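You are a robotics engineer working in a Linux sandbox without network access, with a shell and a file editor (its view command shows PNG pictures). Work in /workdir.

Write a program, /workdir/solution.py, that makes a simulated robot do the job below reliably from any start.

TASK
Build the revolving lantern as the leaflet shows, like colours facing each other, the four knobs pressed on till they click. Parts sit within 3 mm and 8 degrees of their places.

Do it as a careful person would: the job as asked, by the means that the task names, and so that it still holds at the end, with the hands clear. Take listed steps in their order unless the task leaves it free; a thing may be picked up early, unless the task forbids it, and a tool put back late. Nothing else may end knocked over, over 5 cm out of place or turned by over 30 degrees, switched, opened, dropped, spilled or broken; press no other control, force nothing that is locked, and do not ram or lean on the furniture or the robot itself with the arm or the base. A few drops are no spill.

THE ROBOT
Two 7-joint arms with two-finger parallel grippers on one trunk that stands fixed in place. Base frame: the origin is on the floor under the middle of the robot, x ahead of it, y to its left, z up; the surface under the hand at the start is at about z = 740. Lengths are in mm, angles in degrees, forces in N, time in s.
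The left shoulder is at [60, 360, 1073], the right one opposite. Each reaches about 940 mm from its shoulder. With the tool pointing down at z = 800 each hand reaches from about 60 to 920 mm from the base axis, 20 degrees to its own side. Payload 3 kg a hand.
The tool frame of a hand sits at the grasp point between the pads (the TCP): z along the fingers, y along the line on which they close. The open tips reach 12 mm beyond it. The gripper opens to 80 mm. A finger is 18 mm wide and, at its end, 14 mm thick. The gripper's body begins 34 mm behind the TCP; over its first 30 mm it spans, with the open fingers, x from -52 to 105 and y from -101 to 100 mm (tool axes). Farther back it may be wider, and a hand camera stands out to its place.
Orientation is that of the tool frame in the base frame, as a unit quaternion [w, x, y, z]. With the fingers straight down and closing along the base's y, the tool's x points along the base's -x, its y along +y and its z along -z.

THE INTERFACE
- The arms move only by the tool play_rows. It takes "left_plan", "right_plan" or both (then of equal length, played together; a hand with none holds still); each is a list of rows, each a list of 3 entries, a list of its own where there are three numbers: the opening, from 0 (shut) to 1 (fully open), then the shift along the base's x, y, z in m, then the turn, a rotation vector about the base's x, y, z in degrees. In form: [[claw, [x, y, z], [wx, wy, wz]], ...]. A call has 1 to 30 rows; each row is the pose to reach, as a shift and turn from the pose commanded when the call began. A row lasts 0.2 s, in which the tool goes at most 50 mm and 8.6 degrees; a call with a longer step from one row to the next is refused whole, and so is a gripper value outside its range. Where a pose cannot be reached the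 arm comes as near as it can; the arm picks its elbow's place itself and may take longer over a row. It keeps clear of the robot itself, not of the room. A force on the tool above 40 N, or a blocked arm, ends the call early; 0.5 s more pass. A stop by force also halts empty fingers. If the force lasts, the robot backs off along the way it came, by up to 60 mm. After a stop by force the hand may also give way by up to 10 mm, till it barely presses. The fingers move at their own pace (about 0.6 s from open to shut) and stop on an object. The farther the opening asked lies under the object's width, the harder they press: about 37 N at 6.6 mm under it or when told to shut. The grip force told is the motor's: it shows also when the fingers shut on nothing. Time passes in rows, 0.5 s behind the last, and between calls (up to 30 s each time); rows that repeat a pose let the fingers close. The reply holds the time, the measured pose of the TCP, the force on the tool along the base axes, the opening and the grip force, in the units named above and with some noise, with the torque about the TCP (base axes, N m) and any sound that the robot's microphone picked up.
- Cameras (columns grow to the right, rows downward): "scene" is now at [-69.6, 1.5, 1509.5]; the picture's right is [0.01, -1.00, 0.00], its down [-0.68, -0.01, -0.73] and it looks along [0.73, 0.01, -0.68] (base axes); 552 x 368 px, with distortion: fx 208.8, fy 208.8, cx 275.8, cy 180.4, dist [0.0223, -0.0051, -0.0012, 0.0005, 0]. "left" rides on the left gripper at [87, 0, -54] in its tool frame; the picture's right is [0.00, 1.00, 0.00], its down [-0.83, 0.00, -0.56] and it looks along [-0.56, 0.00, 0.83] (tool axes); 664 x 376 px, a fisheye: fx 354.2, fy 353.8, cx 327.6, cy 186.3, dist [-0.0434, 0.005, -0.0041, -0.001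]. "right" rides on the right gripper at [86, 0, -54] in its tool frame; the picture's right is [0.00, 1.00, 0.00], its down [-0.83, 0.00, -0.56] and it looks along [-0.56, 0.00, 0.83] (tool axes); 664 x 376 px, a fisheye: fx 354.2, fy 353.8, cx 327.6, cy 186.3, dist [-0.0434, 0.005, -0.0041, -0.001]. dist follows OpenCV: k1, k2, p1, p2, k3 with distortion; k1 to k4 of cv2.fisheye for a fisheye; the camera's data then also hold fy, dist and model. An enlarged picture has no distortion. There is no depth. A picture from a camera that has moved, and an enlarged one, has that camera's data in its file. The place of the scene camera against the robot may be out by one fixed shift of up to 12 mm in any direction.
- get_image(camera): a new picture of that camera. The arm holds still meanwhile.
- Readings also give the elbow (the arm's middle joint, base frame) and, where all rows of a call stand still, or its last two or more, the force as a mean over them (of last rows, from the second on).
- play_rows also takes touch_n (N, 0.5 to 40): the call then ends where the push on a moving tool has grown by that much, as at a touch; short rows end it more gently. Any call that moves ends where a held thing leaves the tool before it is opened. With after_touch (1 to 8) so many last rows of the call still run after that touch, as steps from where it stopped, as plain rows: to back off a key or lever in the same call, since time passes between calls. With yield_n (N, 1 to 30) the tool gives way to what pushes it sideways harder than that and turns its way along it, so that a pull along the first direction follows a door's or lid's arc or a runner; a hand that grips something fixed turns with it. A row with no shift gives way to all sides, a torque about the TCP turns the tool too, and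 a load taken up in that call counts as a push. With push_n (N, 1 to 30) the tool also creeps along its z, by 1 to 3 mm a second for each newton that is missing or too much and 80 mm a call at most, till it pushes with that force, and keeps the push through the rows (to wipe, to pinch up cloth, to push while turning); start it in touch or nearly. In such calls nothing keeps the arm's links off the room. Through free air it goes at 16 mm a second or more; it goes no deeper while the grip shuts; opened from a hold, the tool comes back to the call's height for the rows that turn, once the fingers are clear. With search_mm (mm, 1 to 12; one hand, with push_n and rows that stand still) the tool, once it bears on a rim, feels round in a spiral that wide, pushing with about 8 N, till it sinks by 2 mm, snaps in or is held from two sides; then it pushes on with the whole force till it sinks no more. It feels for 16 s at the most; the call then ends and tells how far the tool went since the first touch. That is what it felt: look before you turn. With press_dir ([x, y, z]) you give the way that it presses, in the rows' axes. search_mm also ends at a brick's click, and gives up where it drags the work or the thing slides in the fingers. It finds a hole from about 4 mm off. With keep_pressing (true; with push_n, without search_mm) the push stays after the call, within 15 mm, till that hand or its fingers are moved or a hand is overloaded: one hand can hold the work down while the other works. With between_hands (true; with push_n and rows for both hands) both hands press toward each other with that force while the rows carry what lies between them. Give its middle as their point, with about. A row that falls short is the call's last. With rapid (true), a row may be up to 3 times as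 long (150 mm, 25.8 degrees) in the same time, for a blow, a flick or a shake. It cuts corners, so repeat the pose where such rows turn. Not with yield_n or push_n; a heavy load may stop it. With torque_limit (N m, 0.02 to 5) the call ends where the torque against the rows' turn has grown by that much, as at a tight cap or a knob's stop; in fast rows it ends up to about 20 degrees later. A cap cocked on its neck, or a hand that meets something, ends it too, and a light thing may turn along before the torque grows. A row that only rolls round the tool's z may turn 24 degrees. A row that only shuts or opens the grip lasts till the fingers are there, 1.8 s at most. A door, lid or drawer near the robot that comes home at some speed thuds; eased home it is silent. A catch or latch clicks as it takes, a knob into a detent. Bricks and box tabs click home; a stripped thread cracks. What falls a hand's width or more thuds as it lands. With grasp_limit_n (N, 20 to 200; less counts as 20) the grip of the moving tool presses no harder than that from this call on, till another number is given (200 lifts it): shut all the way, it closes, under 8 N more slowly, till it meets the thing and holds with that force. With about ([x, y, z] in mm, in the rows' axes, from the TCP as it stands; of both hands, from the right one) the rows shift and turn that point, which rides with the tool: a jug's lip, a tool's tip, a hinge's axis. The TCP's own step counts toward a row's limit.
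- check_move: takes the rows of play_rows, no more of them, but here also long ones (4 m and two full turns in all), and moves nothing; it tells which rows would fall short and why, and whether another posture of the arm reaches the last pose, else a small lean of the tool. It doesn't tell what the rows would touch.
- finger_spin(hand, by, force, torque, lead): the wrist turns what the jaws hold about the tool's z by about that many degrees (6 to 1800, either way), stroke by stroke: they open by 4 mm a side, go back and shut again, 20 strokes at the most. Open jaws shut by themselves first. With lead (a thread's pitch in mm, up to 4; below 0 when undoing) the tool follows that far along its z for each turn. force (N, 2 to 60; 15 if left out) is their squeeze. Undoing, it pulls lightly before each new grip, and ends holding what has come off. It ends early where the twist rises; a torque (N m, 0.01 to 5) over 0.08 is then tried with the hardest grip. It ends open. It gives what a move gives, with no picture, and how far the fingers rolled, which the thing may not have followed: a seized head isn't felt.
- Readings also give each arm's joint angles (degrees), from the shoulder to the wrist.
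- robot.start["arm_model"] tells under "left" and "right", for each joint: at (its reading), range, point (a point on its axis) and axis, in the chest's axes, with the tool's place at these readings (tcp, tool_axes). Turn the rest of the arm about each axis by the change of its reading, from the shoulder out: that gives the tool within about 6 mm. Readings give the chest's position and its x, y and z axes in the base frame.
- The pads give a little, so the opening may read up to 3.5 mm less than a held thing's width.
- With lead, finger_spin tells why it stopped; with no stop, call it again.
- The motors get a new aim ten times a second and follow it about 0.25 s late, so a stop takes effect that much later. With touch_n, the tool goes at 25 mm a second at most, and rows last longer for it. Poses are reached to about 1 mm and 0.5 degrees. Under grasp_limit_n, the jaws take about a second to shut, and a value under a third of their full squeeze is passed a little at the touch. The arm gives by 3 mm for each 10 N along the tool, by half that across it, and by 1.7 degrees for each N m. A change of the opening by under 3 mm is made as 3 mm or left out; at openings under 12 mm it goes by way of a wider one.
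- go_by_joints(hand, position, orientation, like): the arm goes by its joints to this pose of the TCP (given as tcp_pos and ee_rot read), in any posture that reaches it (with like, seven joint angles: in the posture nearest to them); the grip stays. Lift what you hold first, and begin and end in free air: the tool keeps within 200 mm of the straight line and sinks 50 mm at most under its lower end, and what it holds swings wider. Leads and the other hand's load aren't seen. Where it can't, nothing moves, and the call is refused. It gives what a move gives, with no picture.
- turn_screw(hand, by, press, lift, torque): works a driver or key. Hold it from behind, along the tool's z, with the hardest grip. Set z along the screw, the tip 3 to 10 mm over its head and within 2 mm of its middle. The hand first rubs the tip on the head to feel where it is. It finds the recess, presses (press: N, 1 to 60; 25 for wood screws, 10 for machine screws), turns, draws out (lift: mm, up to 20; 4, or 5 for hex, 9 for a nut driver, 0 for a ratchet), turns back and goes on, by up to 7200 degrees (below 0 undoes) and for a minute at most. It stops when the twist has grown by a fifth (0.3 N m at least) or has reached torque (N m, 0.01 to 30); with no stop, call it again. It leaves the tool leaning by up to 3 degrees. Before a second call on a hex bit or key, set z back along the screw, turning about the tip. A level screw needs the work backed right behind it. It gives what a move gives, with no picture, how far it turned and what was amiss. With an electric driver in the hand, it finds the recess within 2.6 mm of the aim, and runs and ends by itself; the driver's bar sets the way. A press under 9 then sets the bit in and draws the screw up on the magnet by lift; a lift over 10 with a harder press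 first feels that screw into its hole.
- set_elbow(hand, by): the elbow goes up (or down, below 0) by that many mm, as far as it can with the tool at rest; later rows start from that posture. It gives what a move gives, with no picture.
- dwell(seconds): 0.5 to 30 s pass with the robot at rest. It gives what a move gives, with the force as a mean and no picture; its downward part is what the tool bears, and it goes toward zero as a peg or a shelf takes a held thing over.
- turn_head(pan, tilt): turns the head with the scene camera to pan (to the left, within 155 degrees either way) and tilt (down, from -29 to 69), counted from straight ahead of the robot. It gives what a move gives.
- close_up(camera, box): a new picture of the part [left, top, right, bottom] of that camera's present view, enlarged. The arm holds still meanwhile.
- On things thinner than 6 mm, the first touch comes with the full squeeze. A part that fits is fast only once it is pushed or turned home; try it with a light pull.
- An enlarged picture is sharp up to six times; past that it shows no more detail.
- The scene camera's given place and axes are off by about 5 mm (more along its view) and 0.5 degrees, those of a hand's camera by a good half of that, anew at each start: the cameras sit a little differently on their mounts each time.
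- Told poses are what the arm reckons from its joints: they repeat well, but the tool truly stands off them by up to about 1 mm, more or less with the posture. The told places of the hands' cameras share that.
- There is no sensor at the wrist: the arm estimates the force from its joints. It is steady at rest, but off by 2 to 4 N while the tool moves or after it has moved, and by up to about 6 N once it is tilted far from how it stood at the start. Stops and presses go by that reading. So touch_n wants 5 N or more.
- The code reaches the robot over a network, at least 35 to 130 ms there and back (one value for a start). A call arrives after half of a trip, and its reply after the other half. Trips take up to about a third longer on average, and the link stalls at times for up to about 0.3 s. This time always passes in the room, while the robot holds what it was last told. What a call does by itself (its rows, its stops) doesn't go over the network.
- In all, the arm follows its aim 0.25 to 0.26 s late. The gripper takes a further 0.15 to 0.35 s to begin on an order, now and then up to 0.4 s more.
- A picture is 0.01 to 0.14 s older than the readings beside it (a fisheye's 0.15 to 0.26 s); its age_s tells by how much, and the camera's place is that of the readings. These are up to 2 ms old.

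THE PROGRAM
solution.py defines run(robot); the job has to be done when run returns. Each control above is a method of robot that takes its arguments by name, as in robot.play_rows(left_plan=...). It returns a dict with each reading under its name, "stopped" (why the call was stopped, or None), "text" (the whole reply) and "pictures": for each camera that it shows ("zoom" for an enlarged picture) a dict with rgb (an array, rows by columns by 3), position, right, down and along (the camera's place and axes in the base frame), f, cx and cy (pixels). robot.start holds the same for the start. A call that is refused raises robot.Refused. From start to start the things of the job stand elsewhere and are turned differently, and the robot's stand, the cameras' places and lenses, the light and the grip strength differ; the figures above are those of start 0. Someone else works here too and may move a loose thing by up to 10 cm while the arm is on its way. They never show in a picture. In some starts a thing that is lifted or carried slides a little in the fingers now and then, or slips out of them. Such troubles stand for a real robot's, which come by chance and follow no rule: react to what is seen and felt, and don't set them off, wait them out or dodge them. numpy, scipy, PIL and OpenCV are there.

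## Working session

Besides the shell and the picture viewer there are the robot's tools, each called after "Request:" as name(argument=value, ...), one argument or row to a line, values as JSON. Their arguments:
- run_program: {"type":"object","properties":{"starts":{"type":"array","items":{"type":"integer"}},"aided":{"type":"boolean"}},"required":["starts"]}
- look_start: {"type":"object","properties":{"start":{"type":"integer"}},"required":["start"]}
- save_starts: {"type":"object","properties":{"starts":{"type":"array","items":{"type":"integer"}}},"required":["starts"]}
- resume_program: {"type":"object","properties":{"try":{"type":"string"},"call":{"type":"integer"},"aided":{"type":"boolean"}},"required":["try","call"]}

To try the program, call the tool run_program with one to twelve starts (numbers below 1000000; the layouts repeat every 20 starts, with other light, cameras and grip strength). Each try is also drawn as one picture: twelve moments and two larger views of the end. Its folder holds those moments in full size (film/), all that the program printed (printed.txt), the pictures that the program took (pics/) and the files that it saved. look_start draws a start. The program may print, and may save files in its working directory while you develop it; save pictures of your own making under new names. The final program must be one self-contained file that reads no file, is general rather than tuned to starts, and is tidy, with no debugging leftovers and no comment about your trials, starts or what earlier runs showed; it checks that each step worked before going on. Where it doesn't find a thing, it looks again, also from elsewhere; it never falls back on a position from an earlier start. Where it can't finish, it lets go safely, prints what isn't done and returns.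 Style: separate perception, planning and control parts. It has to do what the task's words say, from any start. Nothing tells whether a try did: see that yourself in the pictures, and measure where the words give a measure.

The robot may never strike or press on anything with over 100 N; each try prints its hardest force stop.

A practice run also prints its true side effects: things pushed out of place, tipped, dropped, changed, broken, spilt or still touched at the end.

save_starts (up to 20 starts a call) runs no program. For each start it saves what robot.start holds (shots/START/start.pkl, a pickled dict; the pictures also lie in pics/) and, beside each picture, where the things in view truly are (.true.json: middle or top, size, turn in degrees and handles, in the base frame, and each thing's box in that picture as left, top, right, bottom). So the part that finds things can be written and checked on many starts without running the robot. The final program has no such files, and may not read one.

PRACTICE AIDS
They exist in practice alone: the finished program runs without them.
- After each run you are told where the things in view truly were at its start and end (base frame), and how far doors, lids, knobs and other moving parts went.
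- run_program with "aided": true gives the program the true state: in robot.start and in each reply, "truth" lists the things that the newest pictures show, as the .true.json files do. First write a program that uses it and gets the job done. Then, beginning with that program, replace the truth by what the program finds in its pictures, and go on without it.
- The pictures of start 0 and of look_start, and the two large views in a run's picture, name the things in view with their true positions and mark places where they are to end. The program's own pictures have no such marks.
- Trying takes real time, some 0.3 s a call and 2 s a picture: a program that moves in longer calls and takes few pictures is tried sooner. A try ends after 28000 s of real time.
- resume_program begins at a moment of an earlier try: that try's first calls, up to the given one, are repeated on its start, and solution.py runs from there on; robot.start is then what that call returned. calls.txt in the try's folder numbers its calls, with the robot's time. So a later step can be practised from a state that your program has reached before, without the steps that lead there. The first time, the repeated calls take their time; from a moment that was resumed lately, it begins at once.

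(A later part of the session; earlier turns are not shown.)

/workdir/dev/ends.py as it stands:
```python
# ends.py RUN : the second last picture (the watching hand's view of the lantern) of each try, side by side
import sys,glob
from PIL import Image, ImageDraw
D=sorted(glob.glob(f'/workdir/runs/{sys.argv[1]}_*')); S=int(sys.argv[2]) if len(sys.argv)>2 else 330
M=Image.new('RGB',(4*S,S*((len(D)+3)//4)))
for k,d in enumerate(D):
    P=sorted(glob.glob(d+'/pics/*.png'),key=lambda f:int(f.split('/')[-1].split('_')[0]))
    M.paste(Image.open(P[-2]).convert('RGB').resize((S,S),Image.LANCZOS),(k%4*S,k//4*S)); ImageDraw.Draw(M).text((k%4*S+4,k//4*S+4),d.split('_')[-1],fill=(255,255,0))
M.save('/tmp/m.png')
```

Request:
run_program(
  starts=[54,72,76,22,25,26],
)

```text
start 54: the program ran to its end; ended at 1304 s after 747 calls; force stops 0; side effects: none; picture: runs/038_start54/film.png
truly, at the start (base frame, mm): lantern base middle [767.0, 14.0, 824.0], turned -75.0 degrees; lantern post middle [835.0, 482.0, 814.0], turned -73.0 degrees; lantern panel middle [851.0, -167.0, 808.0], turned -1.0 degrees; lantern post middle [850.0, 430.0, 814.0], turned -73.0 degrees; lantern panel middle [850.0, -218.0, 808.0], turned -1.0 degrees; lantern post middle [866.0, 378.0, 814.0], turned -73.0 degrees; lantern panel middle [850.0, -263.0, 808.0], turned -1.0 degrees; lantern post middle [881.0, 326.0, 814.0], turned -73.0 degrees; lantern panel middle [849.0, -314.0, 808.0], turned -1.0 degrees; tea light middle [589.0, 200.0, 757.0], turned -64.0 degrees; tea light middle [602.0, 358.0, 757.0], turned -89.0 degrees; lantern spindle middle [896.0, 275.0, 798.0], turned -73.0 degrees; shadow wheel middle [737.0, 232.0, 771.0], turned -98.0 degrees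; lantern top middle [663.0, -245.0, 762.0], turned -67.0 degrees; lantern knob middle [641.0, 190.0, 751.0], turned -108.0 degrees; lantern knob middle [573.0, 104.0, 751.0], turned -69.0 degrees
truly, at the end (base frame, mm): lantern base middle [706.0, -5.0, 824.0], turned -81.0 degrees; lantern post middle [652.0, -79.0, 824.0], turned -80.0 degrees; lantern panel middle [770.0, 7.0, 825.0], turned 100.0 degrees; lantern post middle [631.0, 49.0, 824.0], turned -82.0 degrees; lantern panel middle [696.0, 59.0, 825.0], turned 9.0 degrees; lantern post middle [781.0, -58.0, 824.0], turned -82.0 degrees; lantern panel middle [641.0, -14.0, 825.0], turned 100.0 degrees; lantern post middle [759.0, 69.0, 824.0], turned -170.0 degrees; lantern panel middle [717.0, -69.0, 825.0], turned 9.0 degrees; tea light middle [713.0, -41.0, 779.0], turned -144.0 degrees; tea light middle [699.0, 30.0, 779.0], turned -92.0 degrees; lantern spindle middle [706.0, -5.0, 808.0], turned -112.0 degrees; shadow wheel middle [707.0, -5.0, 838.0], turned -179.0 degrees; lantern top middle [706.0, -5.0, 908.0], turned 99.0 degrees; lantern knob middle [760.0, 70.0, 907.0], turned -97.0 degrees; lantern knob middle [631.0, 49.0, 907.0], turned -60.0 degrees
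Setback: the knob slipped out of the right hand
Setback: the tea light slipped out of the left hand
Setback: the post slipped out of the left hand
Setback: the yellow panel slipped out of the right hand
Setback: the yellow panel cannot be stood on a free spot
The lantern is built.
calls 747 cpu 170 wall 1415

start 72: the program ran to its end; ended at 1023 s after 570 calls; force stops 0; side effects: none; picture: runs/038_start72/film.png
truly, at the start (base frame, mm): lantern base middle [795.0, 64.0, 824.0], turned -103.0 degrees; lantern post middle [867.0, 462.0, 814.0], turned -103.0 degrees; lantern panel middle [806.0, -87.0, 808.0], turned 4.0 degrees; lantern post middle [855.0, 409.0, 814.0], turned -103.0 degrees; lantern panel middle [810.0, -138.0, 808.0], turned 4.0 degrees; lantern post middle [843.0, 356.0, 814.0], turned -103.0 degrees; lantern panel middle [813.0, -183.0, 808.0], turned 4.0 degrees; lantern post middle [831.0, 304.0, 814.0], turned -103.0 degrees; lantern panel middle [817.0, -234.0, 808.0], turned 4.0 degrees; tea light middle [587.0, 127.0, 757.0], turned -58.0 degrees; tea light middle [624.0, 277.0, 757.0], turned -62.0 degrees; lantern spindle middle [819.0, 251.0, 798.0], turned -103.0 degrees; shadow wheel middle [716.0, 238.0, 771.0], turned -86.0 degrees; lantern top middle [658.0, -265.0, 762.0], turned -89.0 degrees; lantern knob middle [655.0, 85.0, 751.0], turned -77.0 degrees; lantern knob middle [653.0, 3.0, 751.0], turned -104.0 degrees
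truly, at the end (base frame, mm): lantern base middle [717.0, 65.0, 824.0], turned -107.0 degrees; lantern post middle [636.0, 23.0, 824.0], turned -106.0 degrees; lantern panel middle [656.0, 84.0, 825.0], turned -108.0 degrees; lantern post middle [675.0, 146.0, 824.0], turned -107.0 degrees; lantern panel middle [738.0, 126.0, 825.0], turned -18.0 degrees; lantern post middle [760.0, -17.0, 824.0], turned -107.0 degrees; lantern panel middle [780.0, 45.0, 825.0], turned 72.0 degrees; lantern post middle [799.0, 107.0, 824.0], turned -107.0 degrees; lantern panel middle [698.0, 2.0, 825.0], turned -18.0 degrees; tea light middle [707.0, 30.0, 779.0], turned 178.0 degrees; tea light middle [729.0, 99.0, 779.0], turned 11.0 degrees; lantern spindle middle [717.0, 65.0, 808.0], turned -153.0 degrees; shadow wheel middle [718.0, 65.0, 838.0], turned -88.0 degrees; lantern top middle [718.0, 65.0, 908.0], turned 73.0 degrees; lantern knob middle [675.0, 146.0, 907.0], turned -107.0 degrees; lantern knob middle [799.0, 107.0, 907.0], turned 153.0 degrees
The lantern is built.
calls 570 cpu 109 wall 1144

start 76: the program ran to its end; ended at 897 s after 513 calls; force stops 0; side effects: none; picture: runs/038_start76/film.png
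truly, at the start (base frame, mm): lantern base middle [798.0, 51.0, 824.0], turned -117.0 degrees; lantern post middle [846.0, 496.0, 814.0], turned -89.0 degrees; lantern panel middle [866.0, -165.0, 808.0], turned -16.0 degrees; lantern post middle [847.0, 442.0, 814.0], turned -89.0 degrees; lantern panel middle [851.0, -214.0, 808.0], turned -16.0 degrees; lantern post middle [848.0, 388.0, 814.0], turned -89.0 degrees; lantern panel middle [839.0, -257.0, 808.0], turned -16.0 degrees; lantern post middle [849.0, 334.0, 814.0], turned -89.0 degrees; lantern panel middle [824.0, -306.0, 808.0], turned -16.0 degrees; tea light middle [604.0, 250.0, 757.0], turned -106.0 degrees; tea light middle [731.0, 374.0, 757.0], turned -70.0 degrees; lantern spindle middle [850.0, 280.0, 798.0], turned -89.0 degrees; shadow wheel middle [732.0, 261.0, 771.0], turned -97.0 degrees; lantern top middle [641.0, -230.0, 762.0], turned -79.0 degrees; lantern knob middle [611.0, 194.0, 751.0], turned -60.0 degrees; lantern knob middle [556.0, -13.0, 751.0], turned -92.0 degrees
truly, at the end (base frame, mm): lantern base middle [729.0, 29.0, 824.0], turned -106.0 degrees; lantern post middle [648.0, -15.0, 824.0], turned -105.0 degrees; lantern panel middle [791.0, 11.0, 825.0], turned 73.0 degrees; lantern post middle [685.0, 110.0, 824.0], turned -107.0 degrees; lantern panel middle [748.0, 92.0, 825.0], turned -16.0 degrees; lantern post middle [772.0, -51.0, 824.0], turned -106.0 degrees; lantern panel middle [667.0, 47.0, 825.0], turned 74.0 degrees; lantern post middle [809.0, 73.0, 824.0], turned -107.0 degrees; lantern panel middle [711.0, -32.0, 825.0], turned -16.0 degrees; tea light middle [718.0, -5.0, 779.0], turned 147.0 degrees; tea light middle [739.0, 63.0, 779.0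], turned 18.0 degrees; shadow wheel middle [729.0, 29.0, 838.0], turned -99.0 degrees; lantern top middle [729.0, 30.0, 908.0], turned 74.0 degrees; lantern knob middle [809.0, 73.0, 907.0], turned -45.0 degrees; lantern knob middle [684.0, 110.0, 907.0], turned -93.0 degrees; lantern knob middle [773.0, -52.0, 907.0], turned -109.0 degrees
The lantern is built.
calls 513 cpu 95 wall 1037

start 22: the program ran to its end; ended at 940 s after 544 calls; force stops 0; side effects: none; picture: runs/038_start22/film.png
truly, at the start (base frame, mm): lantern base middle [741.0, 18.0, 824.0], turned -112.0 degrees; lantern post middle [841.0, 472.0, 814.0], turned -75.0 degrees; lantern panel middle [862.0, -174.0, 808.0], turned -12.0 degrees; lantern post middle [855.0, 420.0, 814.0], turned -75.0 degrees; lantern panel middle [851.0, -225.0, 808.0], turned -12.0 degrees; lantern post middle [869.0, 368.0, 814.0], turned -75.0 degrees; lantern panel middle [842.0, -268.0, 808.0], turned -12.0 degrees; lantern post middle [883.0, 316.0, 814.0], turned -75.0 degrees; lantern panel middle [831.0, -318.0, 808.0], turned -12.0 degrees; tea light middle [573.0, 186.0, 757.0], turned -112.0 degrees; tea light middle [615.0, 296.0, 757.0], turned -113.0 degrees; lantern spindle middle [897.0, 263.0, 798.0], turned -75.0 degrees; shadow wheel middle [718.0, 282.0, 771.0], turned -83.0 degrees; lantern top middle [643.0, -249.0, 762.0], turned -109.0 degrees; lantern knob middle [575.0, 122.0, 751.0], turned -78.0 degrees; lantern knob middle [625.0, 202.0, 751.0], turned -103.0 degrees
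truly, at the end (base frame, mm): lantern base middle [756.0, -5.0, 824.0], turned -110.0 degrees; lantern post middle [673.0, -44.0, 824.0], turned -111.0 degrees; lantern panel middle [816.0, -27.0, 825.0], turned 70.0 degrees; lantern post middle [717.0, 78.0, 824.0], turned -110.0 degrees; lantern panel middle [778.0, 55.0, 825.0], turned -20.0 degrees; lantern post middle [794.0, -88.0, 824.0], turned -109.0 degrees; lantern panel middle [695.0, 17.0, 825.0], turned 70.0 degrees; lantern post middle [839.0, 34.0, 824.0], turned -110.0 degrees; lantern panel middle [733.0, -66.0, 825.0], turned -20.0 degrees; tea light middle [743.0, -38.0, 779.0], turned 139.0 degrees; tea light middle [768.0, 29.0, 779.0], turned -42.0 degrees; lantern spindle middle [756.0, -5.0, 808.0], turned -139.0 degrees; shadow wheel middle [756.0, -5.0, 838.0], turned -88.0 degrees; lantern top middle [756.0, -5.0, 908.0], turned -110.0 degrees; lantern knob middle [717.0, 78.0, 907.0], turned -84.0 degrees; lantern knob middle [672.0, -44.0, 907.0], turned -108.0 degrees
Setback: the top slipped out of the right hand
The lantern is built.
calls 544 cpu 109 wall 1090

start 25: the program ran to its end; ended at 1021 s after 553 calls; force stops 1, the hardest at 40 N; side effects: none; picture: runs/038_start25/film.png
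truly, at the start (base frame, mm): lantern base middle [793.0, 68.0, 824.0], turned -76.0 degrees; lantern post middle [821.0, 469.0, 814.0], turned -76.0 degrees; lantern panel middle [810.0, -106.0, 808.0], turned 31.0 degrees; lantern post middle [834.0, 416.0, 814.0], turned -76.0 degrees; lantern panel middle [836.0, -150.0, 808.0], turned 31.0 degrees; lantern post middle [847.0, 364.0, 814.0], turned -76.0 degrees; lantern panel middle [859.0, -189.0, 808.0], turned 31.0 degrees; lantern post middle [861.0, 312.0, 814.0], turned -76.0 degrees; lantern panel middle [885.0, -233.0, 808.0], turned 31.0 degrees; tea light middle [610.0, 269.0, 757.0], turned -129.0 degrees; tea light middle [613.0, 379.0, 757.0], turned -70.0 degrees; lantern spindle middle [874.0, 260.0, 798.0], turned -76.0 degrees; shadow wheel middle [721.0, 299.0, 771.0], turned -87.0 degrees; lantern top middle [638.0, -197.0, 762.0], turned -103.0 degrees; lantern knob middle [596.0, 145.0, 751.0], turned -88.0 degrees; lantern knob middle [559.0, 143.0, 751.0], turned -102.0 degrees
truly, at the end (base frame, mm): lantern base middle [697.0, 25.0, 824.0], turned -79.0 degrees; lantern post middle [645.0, -51.0, 824.0], turned -79.0 degrees; lantern panel middle [761.0, 37.0, 825.0], turned 101.0 degrees; lantern post middle [621.0, 78.0, 824.0], turned 9.0 degrees; lantern panel middle [685.0, 90.0, 825.0], turned 11.0 degrees; lantern post middle [773.0, -27.0, 824.0], turned 12.0 degrees; lantern panel middle [632.0, 15.0, 825.0], turned 101.0 degrees; lantern post middle [749.0, 101.0, 824.0], turned -170.0 degrees; lantern panel middle [710.0, -39.0, 825.0], turned 11.0 degrees; tea light middle [704.0, -10.0, 779.0], turned 152.0 degrees; tea light middle [690.0, 61.0, 779.0], turned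 30.0 degrees; lantern spindle middle [697.0, 25.0, 808.0], turned -112.0 degrees; shadow wheel middle [698.0, 25.0, 838.0], turned -151.0 degrees; lantern top middle [697.0, 25.0, 908.0], turned -79.0 degrees; lantern knob middle [621.0, 77.0, 907.0], turned -48.0 degrees; lantern knob middle [645.0, -50.0, 907.0], turned -98.0 degrees
Setback: the knob slipped out of the left hand
The lantern is built.
calls 553 cpu 109 wall 1147

start 26: the program ran to its end; ended at 832 s after 489 calls; force stops 0; side effects: none; picture: runs/038_start26/film.png
truly, at the start (base frame, mm): lantern base middle [721.0, 20.0, 824.0], turned -99.0 degrees; lantern post middle [846.0, 456.0, 814.0], turned -84.0 degrees; lantern panel middle [815.0, -183.0, 808.0], turned 19.0 degrees; lantern post middle [852.0, 402.0, 814.0], turned -84.0 degrees; lantern panel middle [832.0, -232.0, 808.0], turned 19.0 degrees; lantern post middle [857.0, 349.0, 814.0], turned -84.0 degrees; lantern panel middle [846.0, -274.0, 808.0], turned 19.0 degrees; lantern post middle [863.0, 295.0, 814.0], turned -84.0 degrees; lantern panel middle [863.0, -322.0, 808.0], turned 19.0 degrees; tea light middle [601.0, 255.0, 757.0], turned -101.0 degrees; tea light middle [640.0, 379.0, 757.0], turned -63.0 degrees; lantern spindle middle [869.0, 241.0, 798.0], turned -84.0 degrees; shadow wheel middle [745.0, 264.0, 771.0], turned -105.0 degrees; lantern top middle [632.0, -233.0, 762.0], turned -102.0 degrees; lantern knob middle [681.0, 155.0, 751.0], turned -76.0 degrees; lantern knob middle [603.0, 182.0, 751.0], turned -69.0 degrees
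truly, at the end (base frame, mm): lantern base middle [721.0, 20.0, 824.0], turned -99.0 degrees; lantern post middle [647.0, -33.0, 824.0], turned -99.0 degrees; lantern panel middle [786.0, 10.0, 825.0], turned 81.0 degrees; lantern post middle [668.0, 94.0, 824.0], turned -100.0 degrees; lantern panel middle [732.0, 84.0, 825.0], turned -9.0 degrees; lantern post middle [774.0, -55.0, 824.0], turned -101.0 degrees; lantern panel middle [657.0, 30.0, 825.0], turned 80.0 degrees; lantern post middle [796.0, 74.0, 824.0], turned -99.0 degrees; lantern panel middle [711.0, -43.0, 825.0], turned -9.0 degrees; tea light middle [715.0, -14.0, 779.0], turned 160.0 degrees; tea light middle [727.0, 55.0, 779.0], turned 19.0 degrees; lantern spindle middle [721.0, 20.0, 808.0], turned -132.0 degrees; shadow wheel middle [722.0, 20.0, 838.0], turned 170.0 degrees; lantern top middle [722.0, 21.0, 908.0], turned -100.0 degrees; lantern knob middle [796.0, 74.0, 907.0], turned 5.0 degrees; lantern knob middle [668.0, 95.0, 907.0], turned -63.0 degrees
The lantern is built.
calls 489 cpu 95 wall 1000
```

```bash
cd /workdir; sed 's/ *||.*//' runs/038_start54/log.txt | grep -B8 -A40 "yellow panel slipped" | awk '/views_round/{v=1} /^ *F|^==/{v=0} !(v && /#/)' | grep -v "views_round\|lantern \[" | cut -c1-140 | head -36; sed 's/ *||.*//' runs/038_start54/log.txt | grep "HUNT yellow\|pick right yellow\|recover\|stood on" | cut -c1-150; echo; sed 's/ *||.*//' runs/038_start25/log.txt | grep -B5 "limit at 40" | cut -c1-130; echo; grep -h -B1 "left the tool" runs/03[138]*/log.txt | grep "#" | sed 's/ *||.*//' | cut -c1-110
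```

```text
  #510 R n7 c0.20 (16.7 82.5 0.0) > (847.2 -315.6 957.8) w16.4 F(0 -0 1)
  #511 R n6 c0.20 (0.0 0.0 -102.4) touch=7.0 > (847.2 -315.8 855.4) w16.4 F(1 0 2)
  #512 R n2 c0.00 (0.0 0.0 0.0) grasp=200.0 > (847.2 -315.8 855.9) w3.2 F(1 1 2)
  #513 R n5 c0.00 (-0.1 -2.0 39.9) > (847.5 -317.6 895.9) w3.2 F(1 2 0)
 go_on_with right
  insert right [0.0 -65.0 27.0|-0.0 t0.0]
   #514 R n15 c0.00 (-131.1 248.6 146.2) > (847.2 -318.2 1006.4) w0.0 F(0 0 2) STOP
   WHY stopped in row 4 (right hand): the held thing left the tool; the commanded pose is now the measured one
   SETBACK the yellow panel slipped out of the right hand
== CK 514 built 11 t908
look_round
 #515 L n11 c1.00 (-95.7 342.5 -2.1) > (430.0 540.3 1080.3) w80.0 F(-1 -0 0)
 #516 R n15 c0.00 (-417.2 -201.8 73.6) > (429.8 -519.5 1080.1) w0.0 F(1 -1 1)
 #517 R set_elbow hand=right by=300 > (430.0 -519.7 1080.0) w0.0 F(0 -0 1)
== CK 519 built 11 t0
hunt yellow panel[846.9 -312.8 900.5|-0.9 t2.9]
 F278 HUNT yellow panel [521, 523, 525] merit 0.97 [895.3 -310.6 808.7|-90.4 t90.0] z (-1.00 0.02 0) mid (837.3 -309.3 808.7)
 F279 HUNT yellow panel [528, 530, 532] merit 0.94 [895.2 -310.7 808.5|-91.0 t90.0] z (-1.00 0.02 0) mid (837.2 -309.4 808.5)
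== CK 532 built 11 t0
add_part
 recover yellow panel[779.2 -308.2 808.5|89.0 t90.0]
  shift yellow panel[779.2 -308.2 808.5|89.0 t90.0]
   SETBACK the yellow panel cannot be stood on a free spot
== CK 532 built 11 t0
look_round
 #533 R n13 c1.00 (-373.6 -141.5 79.3) > (429.8 -520.3 1079.6) w80.0 F(-0 0 2)
== CK 535 built 11 t0
hunt yellow panel[779.2 -308.2 808.5|89.0 t90.0]
 F280 HUNT yellow panel [538, 540, 543] merit 0.93 [837.1 -311.2 750.7|178.7 t1.8] z (0.00 0.03 1.00) mid (837.2 -309.4 808.7)
 pick right yellow panel[850.6 -216.7 750.0|-0.9 t1.8] pitch 15 g(-0 0 106) o16 ease 1.00/0.99
 pick right yellow panel[849.5 -313.0 750.0|-0.8 t1.8] pitch 15 g(-0 0 106) o16 ease 1.00/0.99
 F278 HUNT yellow panel [521, 523, 525] merit 0.97 [895.3 -310.6 808.7|-90.4 t90.0] z (-1.00 0.02 0) mid (837.3 -309.3 808.7)
 F279 HUNT yellow panel [528, 530, 532] merit 0.94 [895.2 -310.7 808.5|-91.0 t90.0] z (-1.00 0.02 0) mid (837.2 -309.4 808.5)
 recover yellow panel[779.2 -308.2 808.5|89.0 t90.0]
   SETBACK the yellow panel cannot be stood on a free spot
 F280 HUNT yellow panel [538, 540, 543] merit 0.93 [837.1 -311.2 750.7|178.7 t1.8] z (0.00 0.03 1.00) mid (837.2 -309.4 808.7)
 F281 HUNT yellow panel [546, 548, 551] merit 0.95 [837.0 -311.3 750.4|178.8 t1.9] z (0.00 0.03 1.00) mid (837.0 -309.4 808.3)
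 pick right yellow panel[837.0 -311.3 750.4|178.8 t1.9] pitch 15 g(-0 0 106) o16 ease 1.00/0.99

   F27 lantern [70] sup 0.94 d (-0.1 -0.2 -0.4 -0.1 0 0.0) [793.4 66.9 739.6|14.2 t0.1]
   #71 L n3 c0.40 (-0.4 -0.8 0.0) > (793.2 67.0 929.4) w32.2 F(-2 1 -0)
   #72 L n8 c0.40 (0.0 0.0 -152.2) touch=7.0 > (793.6 67.1 777.0) w32.2 F(-2 1 1)
   #73 L n2 c0.00 (0.0 0.0 0.0) grasp=200.0 > (793.8 67.1 777.1) w21.8 F(-1 1 0)
   #74 L n22 c0.00 (-103.8 -51.4 0) > (697.9 21.4 776.4) w21.8 F(-0 1 -1) STOP
   WHY stopped in row 21 (left hand): the force on the tool passed its limit at 40 N (the readings are from after the stop); the c

   #221 L n17 c0.00 (-125.0 -193.0 159.0) > (775.0 182.7 1022.9) w0.0 F(1 -1 -2) STOP heard: thud, thud
  #213 L n9 c0.00 (-0.2 0.1 70.0) > (837.8 360.6 934.1) w0.0 F(1 1 0) STOP
   #126 L n18 c0.00 (104.8 -172.0 165.9) > (673.9 -13.5 957.8) w13.9 F(2 -0 -0) STOP heard: thud
  #220 L n9 c0.00 (0 0 70.0) > (840.4 474.4 911.9) w0.0 F(-0 -1 -0) STOP
  #268 R n6 c0.00 (0.2 1.4 40.0) > (861.4 -171.5 895.3) w0.0 F(-0 -1 1) STOP
  #380 R n5 c0.00 (0.5 1.3 40.0) > (867.2 -80.8 896.1) w0.0 F(-1 1 -3) STOP
    #74 R n5 c0.00 (-21.0 0.3 42.1) > (540.1 -60.0 829.7) w0.0 F(1 -0 1) STOP
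   #322 L n21 c0.00 (-259.5 -321.6 114.1) > (644.6 170.7 1057.2) w0.0 F(1 2 0) STOP heard: thud
   #351 L n19 c0.00 (-245.8 -371.2 113.8) > (661.8 215.3 1057.7) w0.0 F(2 3 -0) STOP heard: thud
   #144 L n15 c0.00 (-180.5 -197.9 159.2) > (849.8 213.3 1021.9) w0.0 F(-1 -2 -3) STOP heard: thud
   #102 L n22 c0.00 (140.9 -156.3 166.1) > (696.7 53.7 958.1) w0.0 F(1 1 -0) STOP heard: thud
   #336 R n16 c0.00 (112.7 244.2 165.9) > (644.6 -250.5 913.1) w0.0 F(-1 -0 -1) STOP
  #490 L n5 c0.00 (0.0 0 30.0) > (558.7 142.2 787.9) w0.0 F(-2 0 0) STOP
     #60 R n5 c0.00 (0.0 0 30.0) > (625.5 -66.5 787.9) w0.0 F(-0 -0 -2) STOP
   #150 L n18 c0.00 (92.7 -334.5 166.2) > (642.1 215.2 965.4) w12.8 F(-1 -0 -1) STOP heard: thud
  #304 L n9 c0.00 (-0.2 0 70.0) > (880.7 327.8 937.4) w0.0 F(-1 -0 -1) STOP
   #514 R n15 c0.00 (-131.1 248.6 146.2) > (847.2 -318.2 1006.4) w0.0 F(0 0 2) STOP
```

```bash
cd /workdir && ls && grep -n "def settle" -A45 src/b_parts.py
```

```text
__pycache__
build.sh
dev
keep
lg
mont.py
pics
resume.sh
runs
sb
shots
show_truth.py
solution.py
src
start0
298:    def settle(self, part, at):
299-        """Files a stray part that was found at `at`: as built, as racked, or as standing or lying about."""
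300-        kind = part.kind
301-        if kind in (POST, *PANELS) and at[2, 2] < 0:
302-            at = kind.end_for_end(at)
303-        part.at, part.rack, part.astray, part.lost = at, None, False, False
304-        for niche, holder in self.niches(kind):
305-            if holder is self.base and sits_at(kind, at, niche):
306-                self.build(part, inverse(holder.at) @ niche, checked=True)
307-                return
308-            if holder is not self.base and distance(at, niche) < 8 and not part.fallen:
309-                part.at, part.rack = raised(at, niche[2, 3] - at[2, 3]), holder
310-                return
311-        for tilt, rest in ((0, pose(at[:3, 3], yaw_of(at))), (90, lying(at))):
312-            if abs(tilt_of(at) - tilt) < 300 / (kind.height + 10) and distance(kind.resting(rest), rest) < 3:
313-                part.at = kind.resting(rest)
314-
315-    def doubt_wheel(self, stray):
316-        """A part that has fallen over near the open lantern may have struck the wheel on its way."""
317-        if stray.fallen and distance(stray.at, self.base.at) < 250 and self.due()[0] is POST:
318-            for part in self.built:
319-                part.checked &= part.kind is not WHEEL
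320-
321-    def imagine(self, site=None, gone=(), new=(), built=()):
322-        """The bench as it would be after some changes."""
323-        other = copy.copy(self)
324-        other.base = self.base if site is None else Thing(BASE, site)
325-        other.loose = [part for part in self.loose if part not in gone] + list(new)
326-        other.built = self.built + list(built)
327-        return other
328-
329-    def imagine_shift(self, part, shift):
330-        return self.imagine(gone=[part], new=[Thing(part.kind, shifted(part.at, shift), rack=part.rack)])
331-
332-    def lantern(self, without=None):
333-        parts = [part for part in self.built if part is not without]
334-        return [self.base.body] + [(part.kind.mesh, self.base.at @ part.at) for part in parts]
335-
336-    def surroundings(self, without=None):
337-        return [thing.body for thing in self.fixtures + self.at_rest() if thing is not without]
338-
339-    def bodies(self, without=None):
340-        return self.lantern(without) + self.surroundings(without)
```

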